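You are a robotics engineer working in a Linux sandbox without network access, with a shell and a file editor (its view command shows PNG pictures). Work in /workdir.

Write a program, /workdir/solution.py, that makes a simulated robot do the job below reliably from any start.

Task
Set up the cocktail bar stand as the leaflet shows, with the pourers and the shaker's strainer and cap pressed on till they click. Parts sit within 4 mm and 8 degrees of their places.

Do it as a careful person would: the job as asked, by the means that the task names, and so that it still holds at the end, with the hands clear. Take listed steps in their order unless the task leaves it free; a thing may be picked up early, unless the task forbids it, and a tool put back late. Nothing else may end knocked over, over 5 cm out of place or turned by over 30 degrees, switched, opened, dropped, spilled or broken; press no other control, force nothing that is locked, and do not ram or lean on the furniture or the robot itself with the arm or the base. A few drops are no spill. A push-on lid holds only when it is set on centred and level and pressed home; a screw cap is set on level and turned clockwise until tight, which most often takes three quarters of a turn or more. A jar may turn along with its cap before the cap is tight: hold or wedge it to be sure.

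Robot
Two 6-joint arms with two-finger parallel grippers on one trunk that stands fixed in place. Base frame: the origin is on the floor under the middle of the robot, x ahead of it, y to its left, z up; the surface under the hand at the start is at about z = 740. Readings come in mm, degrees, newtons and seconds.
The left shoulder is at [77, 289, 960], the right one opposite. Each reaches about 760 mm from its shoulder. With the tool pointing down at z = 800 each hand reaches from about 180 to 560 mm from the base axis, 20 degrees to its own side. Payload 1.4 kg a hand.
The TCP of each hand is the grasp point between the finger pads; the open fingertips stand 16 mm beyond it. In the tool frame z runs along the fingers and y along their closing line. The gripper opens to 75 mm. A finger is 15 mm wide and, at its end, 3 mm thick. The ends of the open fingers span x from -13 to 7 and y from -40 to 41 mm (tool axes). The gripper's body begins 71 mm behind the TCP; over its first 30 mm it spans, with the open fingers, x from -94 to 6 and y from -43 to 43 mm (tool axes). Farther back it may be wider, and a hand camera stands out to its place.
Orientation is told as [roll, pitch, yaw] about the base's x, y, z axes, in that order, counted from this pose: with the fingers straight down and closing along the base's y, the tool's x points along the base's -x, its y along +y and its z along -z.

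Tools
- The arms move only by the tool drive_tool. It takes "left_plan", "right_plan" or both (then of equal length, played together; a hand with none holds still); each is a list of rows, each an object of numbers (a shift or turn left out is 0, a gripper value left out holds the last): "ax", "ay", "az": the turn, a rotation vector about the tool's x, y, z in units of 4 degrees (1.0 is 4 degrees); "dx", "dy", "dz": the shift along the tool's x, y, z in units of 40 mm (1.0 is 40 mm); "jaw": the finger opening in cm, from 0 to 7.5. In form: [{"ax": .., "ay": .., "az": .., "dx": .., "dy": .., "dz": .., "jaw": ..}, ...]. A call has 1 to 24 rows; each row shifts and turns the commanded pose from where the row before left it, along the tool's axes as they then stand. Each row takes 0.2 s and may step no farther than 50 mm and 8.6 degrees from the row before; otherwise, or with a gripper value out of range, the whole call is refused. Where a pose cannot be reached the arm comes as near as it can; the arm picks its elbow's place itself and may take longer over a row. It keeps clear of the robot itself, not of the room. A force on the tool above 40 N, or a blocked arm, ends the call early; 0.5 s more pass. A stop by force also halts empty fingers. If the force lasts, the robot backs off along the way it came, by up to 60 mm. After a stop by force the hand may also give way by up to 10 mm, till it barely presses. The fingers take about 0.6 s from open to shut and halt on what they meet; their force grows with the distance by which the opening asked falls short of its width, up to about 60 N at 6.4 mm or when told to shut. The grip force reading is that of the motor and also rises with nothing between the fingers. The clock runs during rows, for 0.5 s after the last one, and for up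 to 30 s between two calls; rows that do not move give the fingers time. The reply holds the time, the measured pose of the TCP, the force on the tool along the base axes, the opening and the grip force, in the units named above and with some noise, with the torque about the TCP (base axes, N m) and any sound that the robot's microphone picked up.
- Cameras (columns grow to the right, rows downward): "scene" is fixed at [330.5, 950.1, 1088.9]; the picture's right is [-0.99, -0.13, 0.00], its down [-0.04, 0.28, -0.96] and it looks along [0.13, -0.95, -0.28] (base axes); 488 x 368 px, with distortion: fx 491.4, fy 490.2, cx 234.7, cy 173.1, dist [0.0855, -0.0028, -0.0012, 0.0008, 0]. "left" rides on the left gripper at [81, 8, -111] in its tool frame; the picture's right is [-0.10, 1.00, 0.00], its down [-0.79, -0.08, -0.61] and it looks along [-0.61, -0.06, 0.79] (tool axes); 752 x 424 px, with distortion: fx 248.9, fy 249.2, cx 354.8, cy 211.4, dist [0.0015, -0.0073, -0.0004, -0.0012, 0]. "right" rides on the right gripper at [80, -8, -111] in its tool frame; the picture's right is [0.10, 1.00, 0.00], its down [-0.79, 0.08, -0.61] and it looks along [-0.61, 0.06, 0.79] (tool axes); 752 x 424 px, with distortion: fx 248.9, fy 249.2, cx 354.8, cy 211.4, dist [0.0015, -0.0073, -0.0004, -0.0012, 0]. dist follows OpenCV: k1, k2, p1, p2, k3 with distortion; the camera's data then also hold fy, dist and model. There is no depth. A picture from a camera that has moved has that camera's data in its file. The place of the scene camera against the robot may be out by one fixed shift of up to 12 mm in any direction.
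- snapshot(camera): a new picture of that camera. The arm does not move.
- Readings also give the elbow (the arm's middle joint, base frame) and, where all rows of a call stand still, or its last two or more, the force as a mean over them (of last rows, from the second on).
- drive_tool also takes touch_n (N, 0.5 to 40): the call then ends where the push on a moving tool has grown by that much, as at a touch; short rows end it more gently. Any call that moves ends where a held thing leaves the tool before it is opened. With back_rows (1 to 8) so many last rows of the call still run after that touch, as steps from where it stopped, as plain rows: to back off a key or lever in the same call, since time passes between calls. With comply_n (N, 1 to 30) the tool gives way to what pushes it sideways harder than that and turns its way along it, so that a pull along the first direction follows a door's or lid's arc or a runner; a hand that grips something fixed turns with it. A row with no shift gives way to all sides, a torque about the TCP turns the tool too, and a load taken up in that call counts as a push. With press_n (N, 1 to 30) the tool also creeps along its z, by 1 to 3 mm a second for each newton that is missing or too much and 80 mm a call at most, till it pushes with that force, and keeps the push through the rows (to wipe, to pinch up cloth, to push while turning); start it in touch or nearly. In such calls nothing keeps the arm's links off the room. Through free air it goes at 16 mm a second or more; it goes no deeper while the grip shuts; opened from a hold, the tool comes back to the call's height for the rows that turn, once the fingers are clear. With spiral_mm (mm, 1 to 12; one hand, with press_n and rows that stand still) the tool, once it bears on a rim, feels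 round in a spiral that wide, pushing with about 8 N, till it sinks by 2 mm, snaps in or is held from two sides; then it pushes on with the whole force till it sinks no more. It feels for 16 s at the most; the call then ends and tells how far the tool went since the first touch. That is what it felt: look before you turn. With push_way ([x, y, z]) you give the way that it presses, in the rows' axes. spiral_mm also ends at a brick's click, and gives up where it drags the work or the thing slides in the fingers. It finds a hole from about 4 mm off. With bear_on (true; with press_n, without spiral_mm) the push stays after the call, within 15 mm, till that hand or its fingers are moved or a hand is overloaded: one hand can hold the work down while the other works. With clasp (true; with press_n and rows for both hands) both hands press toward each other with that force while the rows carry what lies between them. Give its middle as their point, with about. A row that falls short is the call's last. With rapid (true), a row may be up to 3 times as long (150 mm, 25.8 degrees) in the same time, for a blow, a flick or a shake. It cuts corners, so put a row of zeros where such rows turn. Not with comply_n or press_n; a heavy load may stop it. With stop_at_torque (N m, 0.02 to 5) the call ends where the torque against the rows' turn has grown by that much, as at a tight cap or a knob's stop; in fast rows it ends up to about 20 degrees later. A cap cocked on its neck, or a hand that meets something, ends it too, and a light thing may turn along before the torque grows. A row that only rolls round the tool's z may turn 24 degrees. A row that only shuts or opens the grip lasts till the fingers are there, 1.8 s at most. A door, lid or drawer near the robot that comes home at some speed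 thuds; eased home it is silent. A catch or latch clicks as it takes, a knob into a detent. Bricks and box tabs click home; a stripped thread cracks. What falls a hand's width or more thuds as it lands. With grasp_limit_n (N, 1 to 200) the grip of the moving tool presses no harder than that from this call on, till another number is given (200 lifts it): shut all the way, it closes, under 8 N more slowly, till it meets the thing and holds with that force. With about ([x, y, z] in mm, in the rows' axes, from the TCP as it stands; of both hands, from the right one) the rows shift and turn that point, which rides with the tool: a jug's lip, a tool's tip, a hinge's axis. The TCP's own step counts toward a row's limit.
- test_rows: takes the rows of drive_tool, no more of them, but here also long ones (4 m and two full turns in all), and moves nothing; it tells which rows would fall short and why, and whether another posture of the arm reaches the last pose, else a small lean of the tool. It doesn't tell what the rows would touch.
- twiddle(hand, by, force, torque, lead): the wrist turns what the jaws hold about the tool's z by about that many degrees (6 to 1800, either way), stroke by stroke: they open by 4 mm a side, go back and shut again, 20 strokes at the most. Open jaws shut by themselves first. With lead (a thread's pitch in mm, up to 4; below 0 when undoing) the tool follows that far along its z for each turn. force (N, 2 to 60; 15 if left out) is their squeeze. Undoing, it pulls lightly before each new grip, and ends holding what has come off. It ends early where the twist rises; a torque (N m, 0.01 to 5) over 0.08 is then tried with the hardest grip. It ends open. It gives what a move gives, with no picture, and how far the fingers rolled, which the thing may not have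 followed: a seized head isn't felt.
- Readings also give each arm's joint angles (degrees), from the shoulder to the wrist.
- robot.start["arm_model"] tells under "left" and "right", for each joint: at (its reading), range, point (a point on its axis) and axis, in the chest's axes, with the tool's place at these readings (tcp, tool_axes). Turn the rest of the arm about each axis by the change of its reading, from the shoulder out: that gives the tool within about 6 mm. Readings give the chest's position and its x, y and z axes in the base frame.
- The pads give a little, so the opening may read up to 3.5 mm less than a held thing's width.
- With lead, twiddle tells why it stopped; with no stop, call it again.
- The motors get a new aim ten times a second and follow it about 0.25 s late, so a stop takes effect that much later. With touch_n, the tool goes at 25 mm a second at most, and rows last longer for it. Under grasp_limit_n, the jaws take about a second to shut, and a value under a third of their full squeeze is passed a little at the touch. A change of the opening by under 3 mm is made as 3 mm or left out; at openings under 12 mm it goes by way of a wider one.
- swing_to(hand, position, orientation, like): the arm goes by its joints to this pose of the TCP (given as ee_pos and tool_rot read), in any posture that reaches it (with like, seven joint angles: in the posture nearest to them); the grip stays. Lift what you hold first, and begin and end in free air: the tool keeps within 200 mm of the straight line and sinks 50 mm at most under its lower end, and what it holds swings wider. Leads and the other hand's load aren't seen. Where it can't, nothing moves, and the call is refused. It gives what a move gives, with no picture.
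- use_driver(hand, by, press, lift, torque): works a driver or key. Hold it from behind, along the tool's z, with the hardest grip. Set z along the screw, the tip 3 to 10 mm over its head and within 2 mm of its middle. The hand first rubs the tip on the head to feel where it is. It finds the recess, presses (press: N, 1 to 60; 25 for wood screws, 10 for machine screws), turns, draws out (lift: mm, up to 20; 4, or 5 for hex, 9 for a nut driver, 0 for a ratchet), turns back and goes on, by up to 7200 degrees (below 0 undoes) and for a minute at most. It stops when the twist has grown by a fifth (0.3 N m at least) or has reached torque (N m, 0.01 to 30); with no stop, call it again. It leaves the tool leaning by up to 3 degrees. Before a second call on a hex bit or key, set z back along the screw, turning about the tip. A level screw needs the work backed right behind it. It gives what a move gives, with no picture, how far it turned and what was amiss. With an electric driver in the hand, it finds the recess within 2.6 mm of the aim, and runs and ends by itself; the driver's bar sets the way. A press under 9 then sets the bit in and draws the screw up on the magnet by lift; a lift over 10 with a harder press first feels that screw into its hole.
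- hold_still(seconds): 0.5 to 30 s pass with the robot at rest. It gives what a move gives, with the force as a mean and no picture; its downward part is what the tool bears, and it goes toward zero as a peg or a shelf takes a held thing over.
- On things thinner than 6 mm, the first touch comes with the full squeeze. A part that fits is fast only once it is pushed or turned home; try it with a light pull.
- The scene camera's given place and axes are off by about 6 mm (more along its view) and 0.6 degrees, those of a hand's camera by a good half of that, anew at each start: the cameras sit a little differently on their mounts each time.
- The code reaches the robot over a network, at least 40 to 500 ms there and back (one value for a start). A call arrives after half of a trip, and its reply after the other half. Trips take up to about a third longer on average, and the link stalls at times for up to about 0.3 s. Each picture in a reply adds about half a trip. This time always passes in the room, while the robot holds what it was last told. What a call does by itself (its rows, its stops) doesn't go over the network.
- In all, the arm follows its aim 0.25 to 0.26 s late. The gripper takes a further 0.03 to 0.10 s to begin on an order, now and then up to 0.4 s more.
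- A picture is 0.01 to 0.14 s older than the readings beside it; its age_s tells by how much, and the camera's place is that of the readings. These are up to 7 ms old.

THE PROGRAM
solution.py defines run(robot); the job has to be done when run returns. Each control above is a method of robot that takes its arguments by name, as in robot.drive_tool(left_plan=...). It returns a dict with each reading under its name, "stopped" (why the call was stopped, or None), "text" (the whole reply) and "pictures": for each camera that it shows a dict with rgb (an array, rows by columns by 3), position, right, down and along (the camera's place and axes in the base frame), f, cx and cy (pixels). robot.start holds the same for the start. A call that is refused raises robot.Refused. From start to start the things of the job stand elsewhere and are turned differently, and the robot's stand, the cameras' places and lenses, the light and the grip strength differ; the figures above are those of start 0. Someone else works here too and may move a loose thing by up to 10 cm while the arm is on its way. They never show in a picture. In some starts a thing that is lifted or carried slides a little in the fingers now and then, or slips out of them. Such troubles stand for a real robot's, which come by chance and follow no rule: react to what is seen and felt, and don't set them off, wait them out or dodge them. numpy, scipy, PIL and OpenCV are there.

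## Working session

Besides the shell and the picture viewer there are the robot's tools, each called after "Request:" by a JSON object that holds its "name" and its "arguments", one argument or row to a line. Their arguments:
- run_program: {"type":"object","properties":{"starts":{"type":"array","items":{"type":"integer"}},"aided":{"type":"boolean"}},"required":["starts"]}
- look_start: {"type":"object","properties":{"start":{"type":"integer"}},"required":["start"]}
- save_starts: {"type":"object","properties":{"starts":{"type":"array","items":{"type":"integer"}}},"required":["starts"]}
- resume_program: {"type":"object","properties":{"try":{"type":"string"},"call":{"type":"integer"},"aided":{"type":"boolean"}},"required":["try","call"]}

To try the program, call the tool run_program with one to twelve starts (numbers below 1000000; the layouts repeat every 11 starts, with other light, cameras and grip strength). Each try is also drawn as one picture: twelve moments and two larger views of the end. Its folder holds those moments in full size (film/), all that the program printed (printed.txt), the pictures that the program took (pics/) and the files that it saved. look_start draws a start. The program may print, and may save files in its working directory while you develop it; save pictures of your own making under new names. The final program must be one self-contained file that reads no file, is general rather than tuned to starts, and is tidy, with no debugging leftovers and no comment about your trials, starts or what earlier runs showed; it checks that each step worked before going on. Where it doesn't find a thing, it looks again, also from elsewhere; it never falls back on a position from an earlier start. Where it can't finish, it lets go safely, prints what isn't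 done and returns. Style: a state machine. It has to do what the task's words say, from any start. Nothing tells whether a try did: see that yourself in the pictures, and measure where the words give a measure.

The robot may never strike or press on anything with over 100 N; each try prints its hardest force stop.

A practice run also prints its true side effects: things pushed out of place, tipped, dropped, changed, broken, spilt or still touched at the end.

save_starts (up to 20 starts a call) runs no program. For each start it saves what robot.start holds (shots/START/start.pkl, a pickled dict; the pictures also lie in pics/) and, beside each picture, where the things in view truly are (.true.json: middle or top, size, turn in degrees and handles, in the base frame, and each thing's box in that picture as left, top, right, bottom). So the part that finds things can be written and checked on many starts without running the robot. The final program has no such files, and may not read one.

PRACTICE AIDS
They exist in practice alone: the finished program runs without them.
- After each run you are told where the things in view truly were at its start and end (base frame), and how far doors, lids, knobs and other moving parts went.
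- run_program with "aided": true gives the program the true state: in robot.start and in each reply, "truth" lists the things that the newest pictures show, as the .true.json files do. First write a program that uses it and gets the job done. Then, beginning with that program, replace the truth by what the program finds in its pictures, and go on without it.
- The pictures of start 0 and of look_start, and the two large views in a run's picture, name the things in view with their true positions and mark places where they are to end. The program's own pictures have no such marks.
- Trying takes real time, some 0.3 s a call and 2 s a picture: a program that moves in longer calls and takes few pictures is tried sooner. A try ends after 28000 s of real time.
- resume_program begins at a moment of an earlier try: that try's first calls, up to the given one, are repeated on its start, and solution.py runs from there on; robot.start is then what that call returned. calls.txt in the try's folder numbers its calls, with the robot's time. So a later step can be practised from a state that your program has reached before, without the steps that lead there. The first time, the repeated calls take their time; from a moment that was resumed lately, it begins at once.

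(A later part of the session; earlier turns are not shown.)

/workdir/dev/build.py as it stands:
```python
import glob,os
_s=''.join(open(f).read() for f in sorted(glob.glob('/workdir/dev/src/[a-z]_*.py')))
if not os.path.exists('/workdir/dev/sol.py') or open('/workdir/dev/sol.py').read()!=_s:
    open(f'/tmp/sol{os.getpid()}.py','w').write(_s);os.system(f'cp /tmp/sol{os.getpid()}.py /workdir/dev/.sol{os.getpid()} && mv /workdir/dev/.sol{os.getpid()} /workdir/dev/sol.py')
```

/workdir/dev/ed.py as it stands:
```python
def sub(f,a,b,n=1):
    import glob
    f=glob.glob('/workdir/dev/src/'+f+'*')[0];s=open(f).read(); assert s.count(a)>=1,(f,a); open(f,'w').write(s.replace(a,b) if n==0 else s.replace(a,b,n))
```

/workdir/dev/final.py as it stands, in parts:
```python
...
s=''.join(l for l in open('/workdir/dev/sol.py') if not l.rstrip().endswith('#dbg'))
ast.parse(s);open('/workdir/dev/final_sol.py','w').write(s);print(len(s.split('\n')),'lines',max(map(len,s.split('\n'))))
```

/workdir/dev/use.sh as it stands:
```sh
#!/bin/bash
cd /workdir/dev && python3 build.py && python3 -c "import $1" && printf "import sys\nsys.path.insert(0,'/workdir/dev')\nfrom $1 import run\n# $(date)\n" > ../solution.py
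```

```bash
cd /workdir/dev; cat t14.py; sed -n 116,120p ../runs/047_start150/calls.txt | cut -c1-150; sed -n 64,100p ../runs/047_start150/printed.txt | cut -c1-120; grep -n "def fit_stand" -A22 src/d_calib.py; sed -n 125,174p src/c_view.py
```

```text
from harness import *
import json,glob
from PIL import Image
def pic(run,call):
    F=sorted(glob.glob(f'/workdir/runs/{run}/pics/*.png'),key=lambda f:int(os.path.basename(f).split('_')[0]));F=[f for f in F if not os.path.basename(f).startswith('000')]
    S=[int(l.split()[0]) for l in open(f'/workdir/runs/{run}/calls.txt') if 'snapshot' in l]
    print(len(F),len(S));return F[S.index(call)]
if __name__=='__main__':
    fs=[pic(sys.argv[1],int(n)) for n in sys.argv[2:]]
    for f in fs: d=json.load(open(f[:-3]+'json'));print(f,d['position'],d['along'])
    Image.fromarray(np.vstack([np.array(Image.open(f).convert('RGB')) for f in fs])).save('/workdir/v/a.jpg',quality=88)
116 211.3 s swing_to
117 215.8 s drive_tool
118 216.0 s snapshot
119 217.6 s drive_tool
120 219.9 s drive_tool
    in hand 0.117
   held [-1.   0.5  0.8] [-0.2 -0.   0.3] T[-3, 0, 2] z[756.0, 859.0] tilt2 yaw-148.0
[140 252s] put_away
  put cost 0.9 [ 294.3 -108.3  740. ] [0. 0. 1.]
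    lag [-3.5  3.5 -5.9]
    lag [-2.7  4.9 -8.3]
    lag [-3.3  5.3 -6.8]
    lag [-2.8  4.6 -6.4]
    lag [-2.7  4.6 -5.7]
[148 269s] set_down
    in hand 0.148
   held [ 1.9  0.  -1.9] [ 0.1  0.2 -0.3] T[0, 0, 0] z[747.0, 848.0] tilt1 yaw176.0
  set down [0.9 2.8 1.7] [-0. -0.  1.]
[152 275s] release
[155 280s] inspect
    sight [ 0.4  2.  -0.5] [-0.   0.1 -0. ] 0.4 T[1, -2, 1] z[740.0, 840.0] tilt0 yaw176.0
[156 280s] choose
[156 280s] plan
tin cost 2.4 right axis [-0.5 -0.  -0.9] at [ 295.5 -103.8  789.3]
[156 280s] approach
    sight [ 0.2 -1.3 -0.4] [ 0.2 -0.2 -0. ] 0.36 T[0, -1, 1] z[740.0, 840.0] tilt0 yaw176.0
[160 294s] grasp
  at grip [ 0.6 -0.8 -2.1] [-0.4  0.4 -0.3]
  closed 54.3 54.8
[164 301s] lift
  risen [-2.8 -1.6 15.3] [-0.4  0.5  0.1]
    in hand 0.178
   held [-1.7  1.3  0.7] [-0.7 -0.6  0.4] T[1, -2, 3] z[755.0, 857.0] tilt1 yaw176.0
[166 302s] carry
  put cost 1.2 [533.6 -68.  758. ] [0. 0. 1.]
[168 309s] insert
    in hand 0.188
   held [ 0.  -0.  -0.2] [ 0.  -0.2 -0. ] T[1, -1, 3] z[789.0, 890.0] tilt1 yaw137.0
    stand [-0.9 -1.1 -0.7] 0.62
  touch way 0 [-2.7  1.7 -0.8]
    in hand 0.158
   held [-1.1  0.1  0.9] [-0.  -0.6  0. ] T[0, -1, 2] z[758.0, 858.0] tilt0 yaw136.0
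141:    def fit_stand(self, view, riders=(), others=()):
142-        """Fit the stand together with the parts that ride on it; `others` only hide it. Gives what fit_edges gives."""
143-        group, pivot = [self.stand, *riders], self.stand.origin
144-
145-        def edges(rotation, shift):
146-            eye, pieces = (view.eye - pivot - shift) @ rotation + pivot, []
147-            for solid in group:
148-                points, ways = solid.edges(eye)
149-                moved = (points - pivot) @ rotation.T + pivot + shift
150-                good = view.shows(moved) & (norm(points - eye) < 600)
151-                if solid is self.stand:
152-                    good &= unit(points - eye)[:, 2] < -.3
153-                good[good] = ~hidden_by([other for other in group if other is not solid], eye, points[good])
154-                good[good] = ~hidden_by(others, view.eye, moved[good])
155-                pieces.append((moved[good], ways[good] @ rotation.T))
156-            return map(np.vstack, zip(*pieces))
157-
158-        points, _ = edges(np.eye(3), np.zeros(3))
159-        if len(points) < 60:
160-            return np.zeros(6), np.zeros((6, 6)), 0.
161-        spread = 2 * self.doubt(view)
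162-        motion = view.motion(points, pivot)
163-        slip = np.sqrt(((motion @ spread) * motion).sum() / len(points))
def search_edges(view, points, ways, pivot, spread, blurs):
    """The turn and shift, drawn from the covariance `spread`, that best lays the edges on the picture's."""
    pixels, motion = view.project(points), view.motion(points, pivot)
    wanted = doubled(view.normals(points, ways))
    mean, now = np.zeros(6), spread
    for k, blur in enumerate(blurs):
        twists = RNG.multivariate_normal(mean, now, 400 if k else 1200, method='eigh')
        moved = pixels + (twists @ motion.reshape(-1, 6).T).reshape(len(twists), -1, 2)
        score = np.einsum('tpc,pc->t', sample(view.edge_field(blur), moved), wanted)
        best = twists[np.argsort(-score)[:12]]
        mean = best[:4].mean(0)
        now = np.cov(best.T) + spread * .1 ** (1 + .5 * k)
    return mean


def refine_edges(view, points, ways, pivot, spread, start, widths=(1.6, 1.1, .8, .6, .5, .5)):
    """Fit edges to a fraction of a pixel. Gives the twist, what the picture tells of it, and the share found."""
    normals = view.normals(points, ways)
    slope = np.einsum('pc,pck->pk', normals, view.motion(points, pivot))
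    offsets = np.arange(-6, 6.1, .5)
    lines = sample(view.contrast(), view.project(points)[:, None] + offsets[:, None] * normals[:, None])
    strength = norm(lines[:, 2:] - lines[:, :-2]) / (lines[..., 0].mean(1, keepdims=True) + .3)
    before, here, after = strength[:, :-2], strength[:, 1:-1], strength[:, 2:]
    places = offsets[2:-2] + .25 * (before - after) / np.minimum(before - 2 * here + after, -1e-6)
    peaks = np.where((here > before) & (here >= after), here ** 2 / (here ** 2 + .04 ** 2), 0)
    prior, twist = np.linalg.inv(spread), np.zeros(6)
    for width in widths:
        pull = peaks / (1 + ((places - (slope @ twist)[:, None]) / width) ** 2) ** 2
        nearest = pull.argmax(1)[:, None]
        weight, target = np.take_along_axis(pull, nearest, 1), np.take_along_axis(places, nearest, 1)
        weighted = slope * weight / (EDGE_NOISE * width / widths[-1]) ** 2
        information = weighted.T @ slope
        twist = np.linalg.solve(information + prior, (weighted.T @ target)[:, 0] - prior @ start)
    return twist, information, float(weight.mean())


def fit_edges(view, edges, pivot, spread, blurs=(), rounds=2):
    """Fit a rigid thing. `edges(rotation, shift)` gives its visible edges after that move about `pivot`."""
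    twist, information, found = np.zeros(6), np.zeros((6, 6)), 0.
    stages = [blurs[:3], blurs[3:]] if len(blurs) > 3 else [blurs] * bool(blurs)
    for k, stage in enumerate(stages + [None] * rounds):
        points, ways = edges(turn(twist[:3]), twist[3:])
        if len(points) < 8:
            return np.zeros(6), np.zeros((6, 6)), 0.
        if stage:
            step = search_edges(view, points, ways, pivot + twist[3:], spread * .1 ** k, stage)
        else:
            step, information, found = refine_edges(view, points, ways, pivot + twist[3:], spread, twist)
        twist = np.r_[turn_of(turn(step[:3]) @ turn(twist[:3])), twist[3:] + step[3:]]
    return twist, information, found
```

```bash
cd /workdir/dev; ./py t14.py 047_start150 118 | cut -c1-200
```

```text
197 197
/workdir/runs/047_start150/pics/145_left.png [405.0, 2.5, 893.6] [0.842, -0.5309, -0.0963]
```

View /workdir/v/a.jpg

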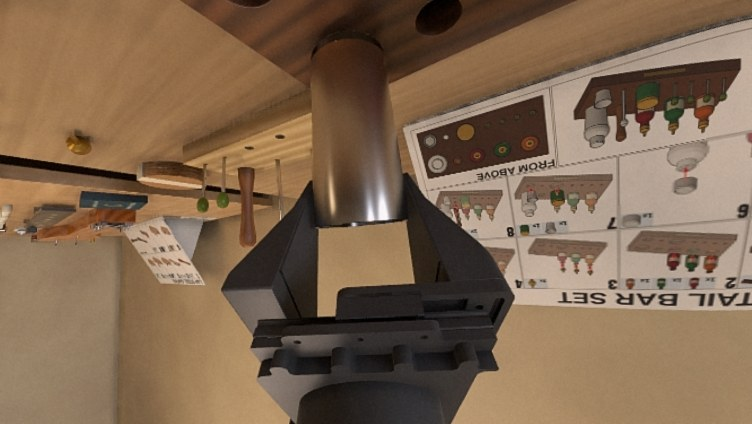

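```bash
cd /workdir/dev; ./use.sh x7; cat final.py; python3 final.py; cat > lint.py <<'E'
import ast,re,collections
src=open('final_sol.py').read();t=ast.parse(src)
words=collections.Counter(re.findall(r'[A-Za-z_]\w*',re.sub(r'""".*?"""|#.*','',src,flags=re.S if 0 else 0)))
print('once:',[w for n in ast.walk(t) for w in ([n.name] if isinstance(n,(ast.FunctionDef,ast.ClassDef)) else [n.id] if isinstance(n,ast.Name) and isinstance(n.ctx,ast.Store) else [n.attr] if isinstance(n,ast.Attribute) and isinstance(n.ctx,ast.Store) else [n.asname or n.name] if isinstance(n,ast.alias) else []) if words[w]==1])
for f in ast.walk(t):
    if isinstance(f,ast.FunctionDef):
        st={n.id for n in ast.walk(f) if isinstance(n,ast.Name) and isinstance(n.ctx,ast.Store)}|{a.arg for a in f.args.args}
        ld={n.id for n in ast.walk(f) if isinstance(n,ast.Name) and isinstance(n.ctx,ast.Load)}
        if st-ld-{'_','self'}: print(f.name,st-ld-{'_','self'})
attrs=collections.Counter(n.attr for n in ast.walk(t) if isinstance(n,ast.Attribute) and isinstance(n.ctx,ast.Load))
print('attrs never read:',{n.attr for n in ast.walk(t) if isinstance(n,ast.Attribute) and isinstance(n.ctx,ast.Store) and not attrs[n.attr]})
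L=src.split('\n');print(len(L),'lines; longest',max(map(len,L)),'over 140:',[i+1 for i,l in enumerate(L) if len(l)>140])
E
python3 lint.py; timeout 550 ./py mock.py 036_start3 65 3 0.004 2>&1 | tail -3 | cut -c1-200
```

```text
import re,subprocess,ast
subprocess.run(['python3','/workdir/dev/build.py'])
s=''.join(l for l in open('/workdir/dev/sol.py') if not l.rstrip().endswith('#dbg'))
ast.parse(s);open('/workdir/dev/final_sol.py','w').write(s);print(len(s.split('\n')),'lines',max(map(len,s.split('\n'))))
2596 lines 147
once: ['run']
follow {'before'}
attrs never read: set()
2596 lines; longest 147 over 140: [1648, 1797, 2440, 2507]
jar 1035 make_sure choose
orange 1041 make_sure choose
The stand is set up.
```

```bash
cd /workdir/dev; ./py - <<'E'
from ed import sub
sub('f', "        path, before = [], self.read\n        for start, end", "        path = []\n        for start, end")
E
./use.sh x7; python3 final.py; for n in 1648 1797 2440 2507; do sed -n ${n}p final_sol.py; done; cp -r src src_bak9
```

```text
2596 lines 147
        moved = fits()[:, 6].mean() > max(1.2 * before + .06, .24) and norm(self.stand.origin - origin) + 150 * abs(self.stand.yaw - yaw) > 6
                rivals = [other for other in candidates if other[1] is kind and norm(other[2].middle - body.middle) < kind.shape.length / 2 + 10]
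        self.part.body = Body(body.shape, self.spot.body.foot + (body.middle - self.spot.body.middle) * [1, 1, 0], self.spot.body.axis, body.front)
        views = parts and world.look_at(np.array([part.body.at(part.kind.heights[-1]) for part in parts]), 5, distances=(190, 270), height=110)
```

Request:
{"name": "run_program", "arguments": {
  "starts": [200,201,202,203,204,205,206,207,208,209,210],
  "aided": true
}}

```text
start 200: the program ran to its end; ended at 3003 s after 1652 calls; force stops 0; side effects: none; picture: runs/048_start200/film.png
truly, at the start (base frame, mm): orange bitters bottle middle [666.0, 161.0, 787.0], turned -50.0 degrees; green bitters bottle middle [360.0, 241.0, 787.0], turned 96.0 degrees; red bitters bottle middle [492.0, 320.0, 787.0], turned -82.0 degrees; olive pick middle [518.0, -436.0, 789.0], turned -93.0 degrees; olive pick middle [515.0, -480.0, 789.0], turned -93.0 degrees; olive pick middle [580.0, -287.0, 789.0], turned -93.0 degrees; olive pick middle [575.0, -332.0, 789.0], turned -93.0 degrees; steel stirrer middle [575.0, -394.0, 819.0], turned -93.0 degrees; wooden muddler middle [570.0, -461.0, 815.0], turned -93.0 degrees; olive jar middle [287.0, 53.0, 774.0], turned 136.0 degrees; steel jigger middle [614.0, 237.0, 765.0], turned 87.0 degrees; shaker tin middle [717.0, -386.0, 790.0], turned 153.0 degrees; brass pourer middle [344.0, -106.0, 750.0], turned 7.0 degrees; brass pourer middle [608.0, -44.0, 750.0], turned -24.0 degrees; brass pourer middle [460.0, -450.0, 750.0], turned -95.0 degrees; shaker strainer middle [288.0, -212.0, 762.0], turned 37.0 degrees
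truly, at the end (base frame, mm): orange bitters bottle middle [535.0, 73.0, 803.0], turned -88.0 degrees; green bitters bottle middle [536.0, 9.0, 803.0], turned -90.0 degrees; red bitters bottle middle [535.0, -55.0, 803.0], turned -88.0 degrees; olive pick middle [460.0, 88.0, 791.0], turned -51.0 degrees; olive pick middle [460.0, 54.0, 791.0], turned -61.0 degrees; olive pick middle [461.0, -14.0, 791.0], turned -91.0 degrees; olive pick middle [461.0, 20.0, 791.0], turned -91.0 degrees; steel stirrer middle [458.0, -129.0, 820.0], turned -21.0 degrees; wooden muddler middle [538.0, -110.0, 819.0], turned -86.0 degrees; olive jar middle [461.0, -74.0, 792.0], turned 76.0 degrees; steel jigger middle [458.0, -176.0, 785.0], turned 39.0 degrees; shaker tin middle [534.0, -170.0, 808.0], turned -175.0 degrees; brass pourer middle [535.0, 73.0, 861.0], turned 173.0 degrees; brass pourer middle [535.0, -55.0, 861.0], turned -92.0 degrees; brass pourer middle [536.0, 9.0, 861.0], turned -147.0 degrees; shaker strainer middle [534.0, -170.0, 871.0], turned -22.0 degrees
610
setbacks {'orange pourer': 2, 'red pourer': 1, 'tin': 1, 'stirrer': 4} calls 1652 clock 3003.4
..............................................................................................................................................................................................................................................................................................................................................................................................................................................................................................................................................................................................................................................................................................................................................................................................................................................................................................................................................................................................................................................................................................................................................................................................................................................................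..................................................................................................................................................................................................................................................................................................................................................................................................................................................................................................................................................................................................................................................................................................................................................................................................................................................................................................................................................................................................................................................................................................................................................................................................................................

start 201: the program ran to its end; ended at 3575 s after 1835 calls; force stops 0; side effects: none; picture: runs/048_start201/film.png
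truly, at the start (base frame, mm): orange bitters bottle middle [393.0, 351.0, 787.0], turned 3.0 degrees; green bitters bottle middle [200.0, 181.0, 787.0], turned -129.0 degrees; red bitters bottle middle [560.0, 339.0, 787.0], turned -73.0 degrees; olive pick middle [445.0, -367.0, 789.0], turned -100.0 degrees; olive pick middle [437.0, -410.0, 789.0], turned -100.0 degrees; olive pick middle [524.0, -226.0, 789.0], turned -100.0 degrees; olive pick middle [514.0, -271.0, 789.0], turned -100.0 degrees; steel stirrer middle [507.0, -332.0, 819.0], turned -100.0 degrees; wooden muddler middle [493.0, -398.0, 815.0], turned -100.0 degrees; olive jar middle [287.0, -44.0, 774.0], turned -32.0 degrees; steel jigger middle [392.0, 291.0, 765.0], turned -176.0 degrees; shaker tin middle [244.0, -221.0, 790.0], turned -120.0 degrees; brass pourer middle [619.0, -443.0, 750.0], turned -124.0 degrees; brass pourer middle [557.0, -98.0, 750.0], turned -24.0 degrees; brass pourer middle [327.0, -151.0, 750.0], turned 180.0 degrees; shaker strainer middle [649.0, -310.0, 762.0], turned 164.0 degrees
truly, at the end (base frame, mm): orange bitters bottle middle [486.0, 123.0, 803.0], turned -90.0 degrees; green bitters bottle middle [486.0, 59.0, 803.0], turned -90.0 degrees; red bitters bottle middle [486.0, -6.0, 803.0], turned -90.0 degrees; olive pick middle [409.0, 34.0, 791.0], turned -90.0 degrees; olive pick middle [411.0, 70.0, 791.0], turned -61.0 degrees; olive pick middle [411.0, 103.0, 791.0], turned -74.0 degrees; olive pick middle [411.0, 138.0, 791.0], turned -73.0 degrees; steel stirrer middle [413.0, -75.0, 819.0], turned -91.0 degrees; wooden muddler middle [488.0, -60.0, 819.0], turned -101.0 degrees; olive jar middle [412.0, -24.0, 792.0], turned -71.0 degrees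; steel jigger middle [408.0, -126.0, 785.0], turned 164.0 degrees; shaker tin middle [484.0, -120.0, 808.0], turned -99.0 degrees; brass pourer middle [490.0, 57.0, 861.0], turned -84.0 degrees; brass pourer middle [486.0, -6.0, 861.0], turned -125.0 degrees; brass pourer middle [486.0, 123.0, 861.0], turned 124.0 degrees; shaker strainer middle [484.0, -120.0, 871.0], turned -178.0 degrees
report
Not done: green pourer
cpu 419 mem 636
setbacks {'green pourer': 9} calls 1835 clock 3574.8
..................................................................................................................................................................................................................................................................................................................................................................................................................................................................................................................................................................................................................................................................................................................................................................................................................................................................................................................................................................................................................................................................................................................................................................................................................................................................................................................................................................................................................................................................................................................................................................................................................................................................................................................................................................................................................................................................................................................................................................................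..............................................................................................................................................................................................................................................................................................................................................................................................................................................................................................................

start 202: the program ran to its end; ended at 1988 s after 1086 calls; force stops 0; side effects: none; picture: runs/048_start202/film.png
truly, at the start (base frame, mm): orange bitters bottle middle [427.0, 520.0, 787.0], turned -104.0 degrees; green bitters bottle middle [507.0, 527.0, 787.0], turned 113.0 degrees; red bitters bottle middle [405.0, 371.0, 787.0], turned 85.0 degrees; olive pick middle [462.0, -247.0, 789.0], turned -93.0 degrees; olive pick middle [460.0, -291.0, 789.0], turned -93.0 degrees; olive pick middle [523.0, -98.0, 789.0], turned -93.0 degrees; olive pick middle [519.0, -143.0, 789.0], turned -93.0 degrees; steel stirrer middle [519.0, -205.0, 819.0], turned -93.0 degrees; wooden muddler middle [514.0, -272.0, 815.0], turned -93.0 degrees; olive jar middle [325.0, 481.0, 774.0], turned -80.0 degrees; steel jigger middle [536.0, 354.0, 765.0], turned 171.0 degrees; shaker tin middle [204.0, -236.0, 790.0], turned 161.0 degrees; brass pourer middle [606.0, 120.0, 750.0], turned 52.0 degrees; brass pourer middle [308.0, 95.0, 750.0], turned -106.0 degrees; brass pourer middle [385.0, -39.0, 750.0], turned 66.0 degrees; shaker strainer middle [600.0, -115.0, 762.0], turned -104.0 degrees
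truly, at the end (base frame, mm): orange bitters bottle middle [486.0, 271.0, 803.0], turned -84.0 degrees; green bitters bottle middle [485.0, 208.0, 803.0], turned -88.0 degrees; red bitters bottle middle [486.0, 144.0, 803.0], turned -89.0 degrees; olive pick middle [411.0, 185.0, 791.0], turned -61.0 degrees; olive pick middle [411.0, 220.0, 791.0], turned -52.0 degrees; olive pick middle [412.0, 285.0, 791.0], turned -81.0 degrees; olive pick middle [411.0, 252.0, 791.0], turned -29.0 degrees; steel stirrer middle [413.0, 75.0, 819.0], turned -73.0 degrees; wooden muddler middle [488.0, 90.0, 819.0], turned -80.0 degrees; olive jar middle [411.0, 126.0, 792.0], turned 170.0 degrees; steel jigger middle [408.0, 24.0, 785.0], turned 151.0 degrees; shaker tin middle [484.0, 30.0, 808.0], turned 81.0 degrees; brass pourer middle [486.0, 144.0, 861.0], turned -120.0 degrees; brass pourer middle [486.0, 271.0, 861.0], turned 160.0 degrees; brass pourer middle [485.0, 208.0, 861.0], turned 95.0 degrees; shaker strainer middle [484.0, 30.0, 871.0], turned -84.0 degrees
inish
[1086 1988s] report
The stand is set up.
cpu 242 mem 647
setbacks {} calls 1086 clock 1988.2
................................................................................................................................................................................................................................................................................................................................................................................................................................................................................................................................................................................................................................................................................................................................................................................................................................................................................................................................................................................................................................................................................................................................................................................................................................................................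................................................................................................................................................................................................................................................................................................................................................................................................................................................................................................................................................................................................................................................................................................................................................................................................................................................................................................................................................................................................................................................................................................................................................................................................................................

start 203: the program ran to its end; ended at 2614 s after 1380 calls; force stops 0; side effects: none; picture: runs/048_start203/film.png
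truly, at the start (base frame, mm): orange bitters bottle middle [570.0, 417.0, 787.0], turned 128.0 degrees; green bitters bottle middle [617.0, 310.0, 787.0], turned -66.0 degrees; red bitters bottle middle [245.0, 432.0, 787.0], turned -77.0 degrees; olive pick middle [540.0, -225.0, 789.0], turned -88.0 degrees; olive pick middle [541.0, -269.0, 789.0], turned -88.0 degrees; olive pick middle [590.0, -71.0, 789.0], turned -88.0 degrees; olive pick middle [589.0, -117.0, 789.0], turned -88.0 degrees; steel stirrer middle [594.0, -179.0, 819.0], turned -88.0 degrees; wooden muddler middle [594.0, -246.0, 815.0], turned -88.0 degrees; olive jar middle [352.0, 392.0, 774.0], turned -126.0 degrees; steel jigger middle [341.0, 123.0, 765.0], turned 110.0 degrees; shaker tin middle [336.0, 29.0, 790.0], turned -84.0 degrees; brass pourer middle [452.0, -334.0, 750.0], turned -156.0 degrees; brass pourer middle [496.0, -228.0, 750.0], turned 179.0 degrees; brass pourer middle [501.0, -54.0, 750.0], turned 48.0 degrees; shaker strainer middle [378.0, -61.0, 762.0], turned -4.0 degrees
truly, at the end (base frame, mm): orange bitters bottle middle [536.0, 272.0, 803.0], turned -88.0 degrees; green bitters bottle middle [536.0, 207.0, 803.0], turned -87.0 degrees; red bitters bottle middle [536.0, 143.0, 803.0], turned -91.0 degrees; olive pick middle [458.0, 185.0, 791.0], turned -66.0 degrees; olive pick middle [461.0, 219.0, 791.0], turned -50.0 degrees; olive pick middle [461.0, 288.0, 791.0], turned -59.0 degrees; olive pick middle [458.0, 254.0, 791.0], turned -47.0 degrees; steel stirrer middle [460.0, 71.0, 819.0], turned -59.0 degrees; wooden muddler middle [538.0, 91.0, 819.0], turned -30.0 degrees; olive jar middle [462.0, 125.0, 792.0], turned 133.0 degrees; steel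 jigger middle [457.0, 24.0, 785.0], turned 60.0 degrees; shaker tin middle [534.0, 30.0, 808.0], turned -45.0 degrees; brass pourer middle [536.0, 272.0, 861.0], turned -55.0 degrees; brass pourer middle [536.0, 143.0, 861.0], turned -144.0 degrees; brass pourer middle [536.0, 207.0, 861.0], turned -98.0 degrees; shaker strainer middle [534.0, 30.0, 871.0], turned 16.0 degrees
inish
[1380 2614s] report
The stand is set up.
cpu 375 mem 632
setbacks {} calls 1380 clock 2613.9
................................................................................................................................................................................................................................................................................................................................................................................................................................................................................................................................................................................................................................................................................................................................................................................................................................................................................................................................................................................................................................................................................................................................................................................................................................................................................................................................................................................................................................................................................................................................................................................................................................................................................................................................................................................................................................................................................................................................................................................................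................................................................................................................................................................................................................................................................................................................................................................................................................................................................................................

start 204: the program ran to its end; ended at 2079 s after 1293 calls; force stops 0; side effects: none; picture: runs/048_start204/film.png
truly, at the start (base frame, mm): orange bitters bottle middle [416.0, 266.0, 787.0], turned 174.0 degrees; green bitters bottle middle [720.0, 388.0, 787.0], turned -112.0 degrees; red bitters bottle middle [473.0, 367.0, 787.0], turned 150.0 degrees; olive pick middle [528.0, -338.0, 789.0], turned -81.0 degrees; olive pick middle [535.0, -381.0, 789.0], turned -81.0 degrees; olive pick middle [558.0, -179.0, 789.0], turned -81.0 degrees; olive pick middle [562.0, -225.0, 789.0], turned -81.0 degrees; steel stirrer middle [576.0, -285.0, 819.0], turned -81.0 degrees; wooden muddler middle [584.0, -352.0, 815.0], turned -81.0 degrees; olive jar middle [429.0, 548.0, 774.0], turned 95.0 degrees; steel jigger middle [580.0, 309.0, 765.0], turned 160.0 degrees; shaker tin middle [290.0, -429.0, 790.0], turned 140.0 degrees; brass pourer middle [631.0, -46.0, 750.0], turned -174.0 degrees; brass pourer middle [663.0, -291.0, 750.0], turned 13.0 degrees; brass pourer middle [344.0, -313.0, 750.0], turned 140.0 degrees; shaker strainer middle [417.0, -173.0, 762.0], turned -179.0 degrees
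truly, at the end (base frame, mm): orange bitters bottle middle [536.0, 172.0, 803.0], turned -89.0 degrees; green bitters bottle middle [536.0, 108.0, 803.0], turned -91.0 degrees; red bitters bottle middle [535.0, 44.0, 803.0], turned -89.0 degrees; olive pick middle [461.0, 187.0, 791.0], turned -50.0 degrees; olive pick middle [460.0, 153.0, 791.0], turned -30.0 degrees; olive pick middle [462.0, 86.0, 791.0], turned -61.0 degrees; olive pick middle [461.0, 120.0, 791.0], turned -50.0 degrees; steel stirrer middle [458.0, -29.0, 820.0], turned -69.0 degrees; wooden muddler middle [538.0, -10.0, 819.0], turned -58.0 degrees; olive jar middle [462.0, 26.0, 792.0], turned 28.0 degrees; steel jigger middle [458.0, -76.0, 785.0], turned 153.0 degrees; shaker tin middle [534.0, -70.0, 808.0], turned -139.0 degrees; brass pourer middle [536.0, 108.0, 861.0], turned 58.0 degrees; brass pourer middle [535.0, 44.0, 861.0], turned -136.0 degrees; brass pourer middle [536.0, 172.0, 861.0], turned 175.0 degrees; shaker strainer middle [534.0, -70.0, 871.0], turned 143.0 degrees
079s] report
The stand is set up.
cpu 256 mem 630
setbacks {'strainer': 2} calls 1293 clock 2079.3
..............................................................................................................................................................................................................................................................................................................................................................................................................................................................................................................................................................................................................................................................................................................................................................................................................................................................................................................................................................................................................................................................................................................................................................................................................................................................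..................................................................................................................................................................................................................................................................................................................................................................................................................................................................................................................................................................................................................................................................................................................................................................................................................................................................................................................................................................................................................................................................................................................................................................................................................................

start 205: the program ran to its end; ended at 1965 s after 1248 calls; force stops 0; side effects: none; picture: runs/048_start205/film.png
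truly, at the start (base frame, mm): orange bitters bottle middle [357.0, -38.0, 787.0], turned 77.0 degrees; green bitters bottle middle [454.0, 409.0, 787.0], turned -166.0 degrees; red bitters bottle middle [493.0, 290.0, 787.0], turned 93.0 degrees; olive pick middle [579.0, -303.0, 789.0], turned -95.0 degrees; olive pick middle [575.0, -347.0, 789.0], turned -95.0 degrees; olive pick middle [646.0, -156.0, 789.0], turned -95.0 degrees; olive pick middle [639.0, -201.0, 789.0], turned -95.0 degrees; steel stirrer middle [638.0, -264.0, 819.0], turned -95.0 degrees; wooden muddler middle [630.0, -330.0, 815.0], turned -95.0 degrees; olive jar middle [300.0, 66.0, 774.0], turned -106.0 degrees; steel jigger middle [316.0, 365.0, 765.0], turned -80.0 degrees; shaker tin middle [638.0, 0.0, 790.0], turned -155.0 degrees; brass pourer middle [380.0, -357.0, 750.0], turned -73.0 degrees; brass pourer middle [463.0, -415.0, 750.0], turned 110.0 degrees; shaker strainer middle [366.0, -191.0, 762.0], turned 172.0 degrees; shaker cap middle [369.0, -443.0, 752.0], turned 114.0 degrees
truly, at the end (base frame, mm): orange bitters bottle middle [536.0, 172.0, 803.0], turned -92.0 degrees; green bitters bottle middle [536.0, 108.0, 803.0], turned -93.0 degrees; red bitters bottle middle [536.0, 44.0, 803.0], turned -91.0 degrees; olive pick middle [461.0, 187.0, 791.0], turned -42.0 degrees; olive pick middle [462.0, 154.0, 791.0], turned -54.0 degrees; olive pick middle [461.0, 85.0, 791.0], turned -74.0 degrees; olive pick middle [461.0, 119.0, 791.0], turned -55.0 degrees; steel stirrer middle [459.0, -30.0, 820.0], turned -34.0 degrees; wooden muddler middle [538.0, -10.0, 819.0], turned -99.0 degrees; olive jar middle [461.0, 26.0, 792.0], turned -146.0 degrees; steel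 jigger middle [457.0, -76.0, 785.0], turned -118.0 degrees; shaker tin middle [534.0, -70.0, 808.0], turned -157.0 degrees; brass pourer middle [536.0, 172.0, 861.0], turned -143.0 degrees; brass pourer middle [536.0, 44.0, 861.0], turned -108.0 degrees; brass pourer middle [536.0, 108.0, 861.0], turned -152.0 degrees; shaker strainer middle [534.0, -70.0, 871.0], turned 162.0 degrees
he stand is set up.
cpu 177 mem 360
setbacks {'strainer': 2, 'stirrer': 1} calls 1248 clock 1965.1
........................................................................................................................................................................................................................................................................................................................................................................................................................................................................................................................................................................................................................................................................................................................................................................................................................................................................................................................................................................................................................................................................................................................................................................................................................................................................................................................................................................................................................................................................................................................................................................................................................................................................................................................................................................................................................................................................................................................................................................................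........................................................................................................................................................................................................................................................................................................................................................................................................................................................................................................

start 206: the program ran to its end; ended at 2805 s after 1578 calls; force stops 0; side effects: none; picture: runs/048_start206/film.png
truly, at the start (base frame, mm): orange bitters bottle middle [317.0, 124.0, 787.0], turned -2.0 degrees; green bitters bottle middle [340.0, 333.0, 787.0], turned 10.0 degrees; red bitters bottle middle [671.0, 410.0, 787.0], turned 82.0 degrees; olive pick middle [507.0, -285.0, 789.0], turned -98.0 degrees; olive pick middle [502.0, -329.0, 789.0], turned -98.0 degrees; olive pick middle [582.0, -142.0, 789.0], turned -98.0 degrees; olive pick middle [573.0, -187.0, 789.0], turned -98.0 degrees; steel stirrer middle [568.0, -249.0, 819.0], turned -98.0 degrees; wooden muddler middle [557.0, -315.0, 815.0], turned -98.0 degrees; olive jar middle [346.0, 524.0, 774.0], turned 11.0 degrees; steel jigger middle [487.0, 485.0, 765.0], turned -28.0 degrees; shaker tin middle [650.0, 128.0, 790.0], turned -110.0 degrees; brass pourer middle [389.0, -45.0, 750.0], turned 61.0 degrees; brass pourer middle [650.0, 41.0, 750.0], turned 48.0 degrees; brass pourer middle [639.0, -311.0, 750.0], turned 165.0 degrees; shaker strainer middle [423.0, -369.0, 762.0], turned -125.0 degrees
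truly, at the end (base frame, mm): orange bitters bottle middle [534.0, 223.0, 803.0], turned -86.0 degrees; green bitters bottle middle [534.0, 158.0, 803.0], turned -93.0 degrees; red bitters bottle middle [534.0, 95.0, 803.0], turned -87.0 degrees; olive pick middle [459.0, 169.0, 791.0], turned -31.0 degrees; olive pick middle [459.0, 136.0, 791.0], turned -54.0 degrees; olive pick middle [459.0, 204.0, 791.0], turned -75.0 degrees; olive pick middle [458.0, 237.0, 791.0], turned -73.0 degrees; steel stirrer middle [462.0, 21.0, 819.0], turned -86.0 degrees; wooden muddler middle [537.0, 41.0, 819.0], turned -100.0 degrees; olive jar middle [460.0, 77.0, 792.0], turned -58.0 degrees; steel jigger middle [457.0, -25.0, 785.0], turned -58.0 degrees; shaker tin middle [534.0, -19.0, 808.0], turned -130.0 degrees; brass pourer middle [534.0, 223.0, 861.0], turned 85.0 degrees; brass pourer middle [534.0, 158.0, 861.0], turned 11.0 degrees; brass pourer middle [534.0, 95.0, 861.0], turned -175.0 degrees; shaker strainer middle [534.0, -19.0, 871.0], turned -105.0 degrees
stand is set up.
cpu 379 mem 661
setbacks {'orange': 3, 'green pourer': 1} calls 1578 clock 2804.6
.............................................................................................................................................................................................................................................................................................................................................................................................................................................................................................................................................................................................................................................................................................................................................................................................................................................................................................................................................................................................................................................................................................................................................................................................................................................................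...................................................................................................................................................................................................................................................................................................................................................................................................................................................................................................................................................................................................................................................................................................................................................................................................................................................................................................................................................................................................................................................................................................................................................................................................................................

start 207: the program ran to its end; ended at 2080 s after 1232 calls; force stops 0; side effects: none; picture: runs/048_start207/film.png
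truly, at the start (base frame, mm): orange bitters bottle middle [453.0, 463.0, 787.0], turned 104.0 degrees; green bitters bottle middle [372.0, 318.0, 787.0], turned -135.0 degrees; red bitters bottle middle [335.0, 91.0, 787.0], turned -91.0 degrees; olive pick middle [587.0, -285.0, 789.0], turned -89.0 degrees; olive pick middle [588.0, -329.0, 789.0], turned -89.0 degrees; olive pick middle [639.0, -132.0, 789.0], turned -89.0 degrees; olive pick middle [637.0, -177.0, 789.0], turned -89.0 degrees; steel stirrer middle [642.0, -239.0, 819.0], turned -89.0 degrees; wooden muddler middle [641.0, -306.0, 815.0], turned -89.0 degrees; olive jar middle [327.0, 443.0, 774.0], turned 16.0 degrees; steel jigger middle [487.0, 373.0, 765.0], turned -8.0 degrees; shaker tin middle [458.0, -116.0, 790.0], turned -97.0 degrees; brass pourer middle [394.0, -21.0, 750.0], turned 161.0 degrees; brass pourer middle [368.0, -77.0, 750.0], turned 84.0 degrees; brass pourer middle [608.0, -51.0, 750.0], turned 121.0 degrees; shaker strainer middle [285.0, -243.0, 762.0], turned 9.0 degrees
truly, at the end (base frame, mm): orange bitters bottle middle [535.0, 223.0, 803.0], turned -87.0 degrees; green bitters bottle middle [536.0, 158.0, 803.0], turned -89.0 degrees; red bitters bottle middle [536.0, 94.0, 803.0], turned -90.0 degrees; olive pick middle [459.0, 202.0, 791.0], turned -51.0 degrees; olive pick middle [462.0, 236.0, 791.0], turned -70.0 degrees; olive pick middle [462.0, 136.0, 791.0], turned -80.0 degrees; olive pick middle [461.0, 170.0, 791.0], turned -67.0 degrees; steel stirrer middle [464.0, 26.0, 819.0], turned -56.0 degrees; wooden muddler middle [539.0, 41.0, 819.0], turned -65.0 degrees; olive jar middle [462.0, 77.0, 792.0], turned -93.0 degrees; steel jigger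 middle [459.0, -25.0, 785.0], turned -27.0 degrees; shaker tin middle [535.0, -20.0, 808.0], turned -117.0 degrees; brass pourer middle [536.0, 158.0, 861.0], turned -153.0 degrees; brass pourer middle [535.0, 223.0, 861.0], turned -131.0 degrees; brass pourer middle [536.0, 94.0, 861.0], turned -147.0 degrees; shaker strainer middle [535.0, -20.0, 871.0], turned 70.0 degrees
inish
[1232 2080s] report
The stand is set up.
cpu 296 mem 606
setbacks {} calls 1232 clock 2079.5
.................................................................................................................................................................................................................................................................................................................................................................................................................................................................................................................................................................................................................................................................................................................................................................................................................................................................................................................................................................................................................................................................................................................................................................................................................................................................................................................................................................................................................................................................................................................................................................................................................................................................................................................................................................................................................................................................................................................................................................................................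...............................................................................................................................................................................................................................................................................................................................................................................................................................................................................................

start 208: the program ran to its end; ended at 3289 s after 1669 calls; force stops 0; side effects: none; picture: runs/048_start208/film.png
truly, at the start (base frame, mm): orange bitters bottle middle [367.0, 387.0, 787.0], turned -39.0 degrees; green bitters bottle middle [438.0, 485.0, 787.0], turned -44.0 degrees; red bitters bottle middle [378.0, 200.0, 787.0], turned 178.0 degrees; olive pick middle [562.0, -281.0, 789.0], turned -94.0 degrees; olive pick middle [559.0, -325.0, 789.0], turned -94.0 degrees; olive pick middle [626.0, -133.0, 789.0], turned -94.0 degrees; olive pick middle [620.0, -178.0, 789.0], turned -94.0 degrees; steel stirrer middle [620.0, -240.0, 819.0], turned -94.0 degrees; wooden muddler middle [613.0, -307.0, 815.0], turned -94.0 degrees; olive jar middle [533.0, 385.0, 774.0], turned -87.0 degrees; steel jigger middle [612.0, 431.0, 765.0], turned -168.0 degrees; shaker tin middle [409.0, -2.0, 790.0], turned 15.0 degrees; brass pourer middle [408.0, 54.0, 750.0], turned -3.0 degrees; brass pourer middle [651.0, -17.0, 750.0], turned 2.0 degrees; brass pourer middle [702.0, -257.0, 750.0], turned 174.0 degrees; shaker strainer middle [381.0, -124.0, 762.0], turned -33.0 degrees
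truly, at the end (base frame, mm): orange bitters bottle middle [585.0, 222.0, 803.0], turned -88.0 degrees; green bitters bottle middle [585.0, 158.0, 803.0], turned -91.0 degrees; red bitters bottle middle [585.0, 94.0, 803.0], turned -88.0 degrees; olive pick middle [511.0, 235.0, 791.0], turned -42.0 degrees; olive pick middle [508.0, 200.0, 791.0], turned -50.0 degrees; olive pick middle [509.0, 133.0, 791.0], turned -79.0 degrees; olive pick middle [511.0, 170.0, 791.0], turned -76.0 degrees; steel stirrer middle [508.0, 21.0, 820.0], turned -113.0 degrees; wooden muddler middle [587.0, 40.0, 819.0], turned 6.0 degrees; olive jar middle [511.0, 77.0, 792.0], turned -107.0 degrees; steel jigger middle [507.0, -26.0, 785.0], turned 162.0 degrees; shaker tin middle [584.0, -20.0, 808.0], turned 3.0 degrees; brass pourer middle [585.0, 222.0, 861.0], turned 167.0 degrees; brass pourer middle [585.0, 94.0, 861.0], turned 131.0 degrees; brass pourer middle [585.0, 158.0, 861.0], turned 100.0 degrees; shaker strainer middle [584.0, -20.0, 871.0], turned -148.0 degrees
599
setbacks {'green pourer': 1, 'strainer': 1, 'stirrer': 1, 'pick 2': 1} calls 1669 clock 3289.1
................................................................................................................................................................................................................................................................................................................................................................................................................................................................................................................................................................................................................................................................................................................................................................................................................................................................................................................................................................................................................................................................................................................................................................................................................................................................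................................................................................................................................................................................................................................................................................................................................................................................................................................................................................................................................................................................................................................................................................................................................................................................................................................................................................................................................................................................................................................................................................................................................................................................................................................

start 209: the program ran to its end; ended at 3093 s after 1538 calls; force stops 0; side effects: none; picture: runs/048_start209/film.png
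truly, at the start (base frame, mm): orange bitters bottle middle [461.0, 346.0, 787.0], turned -37.0 degrees; green bitters bottle middle [265.0, 479.0, 787.0], turned -162.0 degrees; red bitters bottle middle [371.0, 356.0, 787.0], turned 24.0 degrees; olive pick middle [472.0, -324.0, 789.0], turned -73.0 degrees; olive pick middle [485.0, -366.0, 789.0], turned -73.0 degrees; olive pick middle [481.0, -163.0, 789.0], turned -73.0 degrees; olive pick middle [491.0, -207.0, 789.0], turned -73.0 degrees; steel stirrer middle [512.0, -265.0, 819.0], turned -73.0 degrees; wooden muddler middle [530.0, -330.0, 815.0], turned -73.0 degrees; olive jar middle [594.0, 233.0, 774.0], turned 100.0 degrees; steel jigger middle [465.0, 442.0, 765.0], turned 160.0 degrees; shaker tin middle [331.0, -191.0, 790.0], turned -64.0 degrees; brass pourer middle [598.0, -91.0, 750.0], turned 14.0 degrees; brass pourer middle [606.0, -220.0, 750.0], turned 13.0 degrees; brass pourer middle [326.0, -425.0, 750.0], turned 27.0 degrees; shaker strainer middle [209.0, -222.0, 762.0], turned -150.0 degrees
truly, at the end (base frame, mm): orange bitters bottle middle [485.0, 172.0, 803.0], turned -92.0 degrees; green bitters bottle middle [485.0, 108.0, 803.0], turned -92.0 degrees; red bitters bottle middle [486.0, 45.0, 803.0], turned -87.0 degrees; olive pick middle [412.0, 154.0, 791.0], turned -31.0 degrees; olive pick middle [411.0, 188.0, 791.0], turned -32.0 degrees; olive pick middle [412.0, 86.0, 791.0], turned -82.0 degrees; olive pick middle [412.0, 120.0, 791.0], turned -46.0 degrees; steel stirrer middle [413.0, -25.0, 819.0], turned -72.0 degrees; wooden muddler middle [488.0, -9.0, 819.0], turned -44.0 degrees; olive jar middle [412.0, 27.0, 792.0], turned 61.0 degrees; steel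 jigger middle [409.0, -76.0, 785.0], turned 121.0 degrees; shaker tin middle [484.0, -70.0, 808.0], turned 88.0 degrees; brass pourer middle [486.0, 45.0, 861.0], turned 156.0 degrees; brass pourer middle [485.0, 108.0, 861.0], turned -127.0 degrees; brass pourer middle [485.0, 172.0, 861.0], turned -116.0 degrees; shaker strainer middle [174.0, -242.0, 762.0], turned -150.0 degrees
ainer, cap
cpu 415 mem 644
setbacks {'tin': 1, 'strainer': 9, 'pick 1': 2} calls 1538 clock 3092.6
..........................................................................................................................................................................................................................................................................................................................................................................................................................................................................................................................................................................................................................................................................................................................................................................................................................................................................................................................................................................................................................................................................................................................................................................................................................................................................................................................................................................................................................................................................................................................................................................................................................................................................................................................................................................................................................................................................................................................................................................................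......................................................................................................................................................................................................................................................................................................................................................................................................................................................................................................

start 210: the program ran to its end; ended at 2424 s after 1163 calls; force stops 0; side effects: none; picture: runs/048_start210/film.png
truly, at the start (base frame, mm): orange bitters bottle middle [596.0, 350.0, 787.0], turned -60.0 degrees; green bitters bottle middle [374.0, 217.0, 787.0], turned 161.0 degrees; red bitters bottle middle [352.0, 320.0, 787.0], turned 128.0 degrees; olive pick middle [455.0, -387.0, 789.0], turned -94.0 degrees; olive pick middle [451.0, -431.0, 789.0], turned -94.0 degrees; olive pick middle [521.0, -240.0, 789.0], turned -95.0 degrees; olive pick middle [515.0, -285.0, 789.0], turned -94.0 degrees; steel stirrer middle [514.0, -347.0, 819.0], turned -94.0 degrees; wooden muddler middle [506.0, -414.0, 815.0], turned -94.0 degrees; olive jar middle [516.0, 254.0, 774.0], turned 45.0 degrees; steel jigger middle [330.0, 135.0, 765.0], turned 160.0 degrees; shaker tin middle [267.0, -246.0, 790.0], turned -172.0 degrees; brass pourer middle [578.0, -320.0, 750.0], turned 100.0 degrees; brass pourer middle [335.0, -60.0, 750.0], turned -72.0 degrees; brass pourer middle [400.0, -304.0, 750.0], turned -77.0 degrees; shaker strainer middle [233.0, -419.0, 762.0], turned 171.0 degrees
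truly, at the end (base frame, mm): orange bitters bottle middle [485.0, 122.0, 803.0], turned -89.0 degrees; green bitters bottle middle [485.0, 58.0, 803.0], turned -90.0 degrees; red bitters bottle middle [485.0, -5.0, 803.0], turned -90.0 degrees; olive pick middle [408.0, 67.0, 791.0], turned -76.0 degrees; olive pick middle [411.0, 36.0, 791.0], turned -43.0 degrees; olive pick middle [411.0, 103.0, 791.0], turned -65.0 degrees; olive pick middle [411.0, 138.0, 791.0], turned -73.0 degrees; steel stirrer middle [413.0, -78.0, 819.0], turned -73.0 degrees; wooden muddler middle [488.0, -60.0, 819.0], turned -86.0 degrees; olive jar middle [412.0, -23.0, 792.0], turned -25.0 degrees; steel jigger middle [408.0, -126.0, 785.0], turned 130.0 degrees; shaker tin middle [484.0, -120.0, 808.0], turned -142.0 degrees; brass pourer middle [485.0, -5.0, 861.0], turned 147.0 degrees; brass pourer middle [485.0, 122.0, 861.0], turned 162.0 degrees; brass pourer middle [485.0, 58.0, 861.0], turned 146.0 degrees; shaker strainer middle [484.0, -120.0, 871.0], turned 152.0 degrees
inish
[1163 2424s] report
The stand is set up.
cpu 304 mem 644
setbacks {} calls 1163 clock 2423.5
............................................................................................................................................................................................................................................................................................................................................................................................................................................................................................................................................................................................................................................................................................................................................................................................................................................................................................................................................................................................................................................................................................................................................................................................................................................................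....................................................................................................................................................................................................................................................................................................................................................................................................................................................................................................................................................................................................................................................................................................................................................................................................................................................................................................................................................................................................................................................................................................................................................................................................................................
```

```bash
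cd /workdir; for s in 200 201 204 205 206 208 209; do echo == $s; grep -n "TROUBLE\|CRASH" runs/048_start$s/printed.txt | cut -c1-140 | head -30; done
```

```text
== 200
221:TROUBLE orange pourer: there is no room to work the part in
233:TROUBLE orange pourer: there is no room to work the part in
403:TROUBLE red pourer: the part is not where it was
502:TROUBLE tin: the hand has met something
719:TROUBLE stirrer: the part is not where it was
723:TROUBLE stirrer: the part is lost
750:TROUBLE stirrer: the part is not where it was
754:TROUBLE stirrer: the part is lost
== 201
396:TROUBLE green pourer: the part does not go in
529:TROUBLE green pourer: the part does not go in
608:TROUBLE green pourer: the fingers did not close on the part
621:TROUBLE green pourer: the fingers did not close on the part
634:TROUBLE green pourer: the fingers did not close on the part
647:TROUBLE green pourer: the fingers did not close on the part
660:TROUBLE green pourer: the fingers did not close on the part
673:TROUBLE green pourer: the fingers did not close on the part
686:TROUBLE green pourer: the fingers did not close on the part
== 204
513:TROUBLE strainer: the part is not where it was
517:TROUBLE strainer: the part is lost
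== 205
431:TROUBLE strainer: the part is not where it was
435:TROUBLE strainer: the part is lost
624:TROUBLE stirrer: the part is not where it was
== 206
46:TROUBLE orange: stopped in row 5 (left hand): the held thing left the tool; the commanded pose is now the measured one
77:TROUBLE orange: stopped in row 3 (left hand): the held thing left the tool; the commanded pose is now the measured one
135:TROUBLE orange: stopped in row 6 (right hand): the held thing left the tool; the commanded pose is now the measured one
451:TROUBLE green pourer: stopped in row 1 (right hand): the held thing left the tool; the commanded pose is now the measured one
== 208
232:TROUBLE green pourer: the hand has met something
483:TROUBLE strainer: stopped in row 7 (right hand): the held thing left the tool; the commanded pose is now the measured one
746:TROUBLE stirrer: the fingers did not close on the part
998:TROUBLE pick 2: the part is not where it was
== 209
481:TROUBLE tin: stopped in row 9 (right hand): the held thing left the tool; the commanded pose is now the measured one
567:TROUBLE strainer: the part is not where it was
571:TROUBLE strainer: the part is lost
582:TROUBLE strainer: no arm can take the part
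589:TROUBLE strainer: no arm can take the part
596:TROUBLE strainer: no arm can take the part
603:TROUBLE strainer: no arm can take the part
610:TROUBLE strainer: no arm can take the part
617:TROUBLE strainer: no arm can take the part
624:TROUBLE strainer: no arm can take the part
782:TROUBLE pick 1: the part is not where it was
786:TROUBLE pick 1: the part is lost
```

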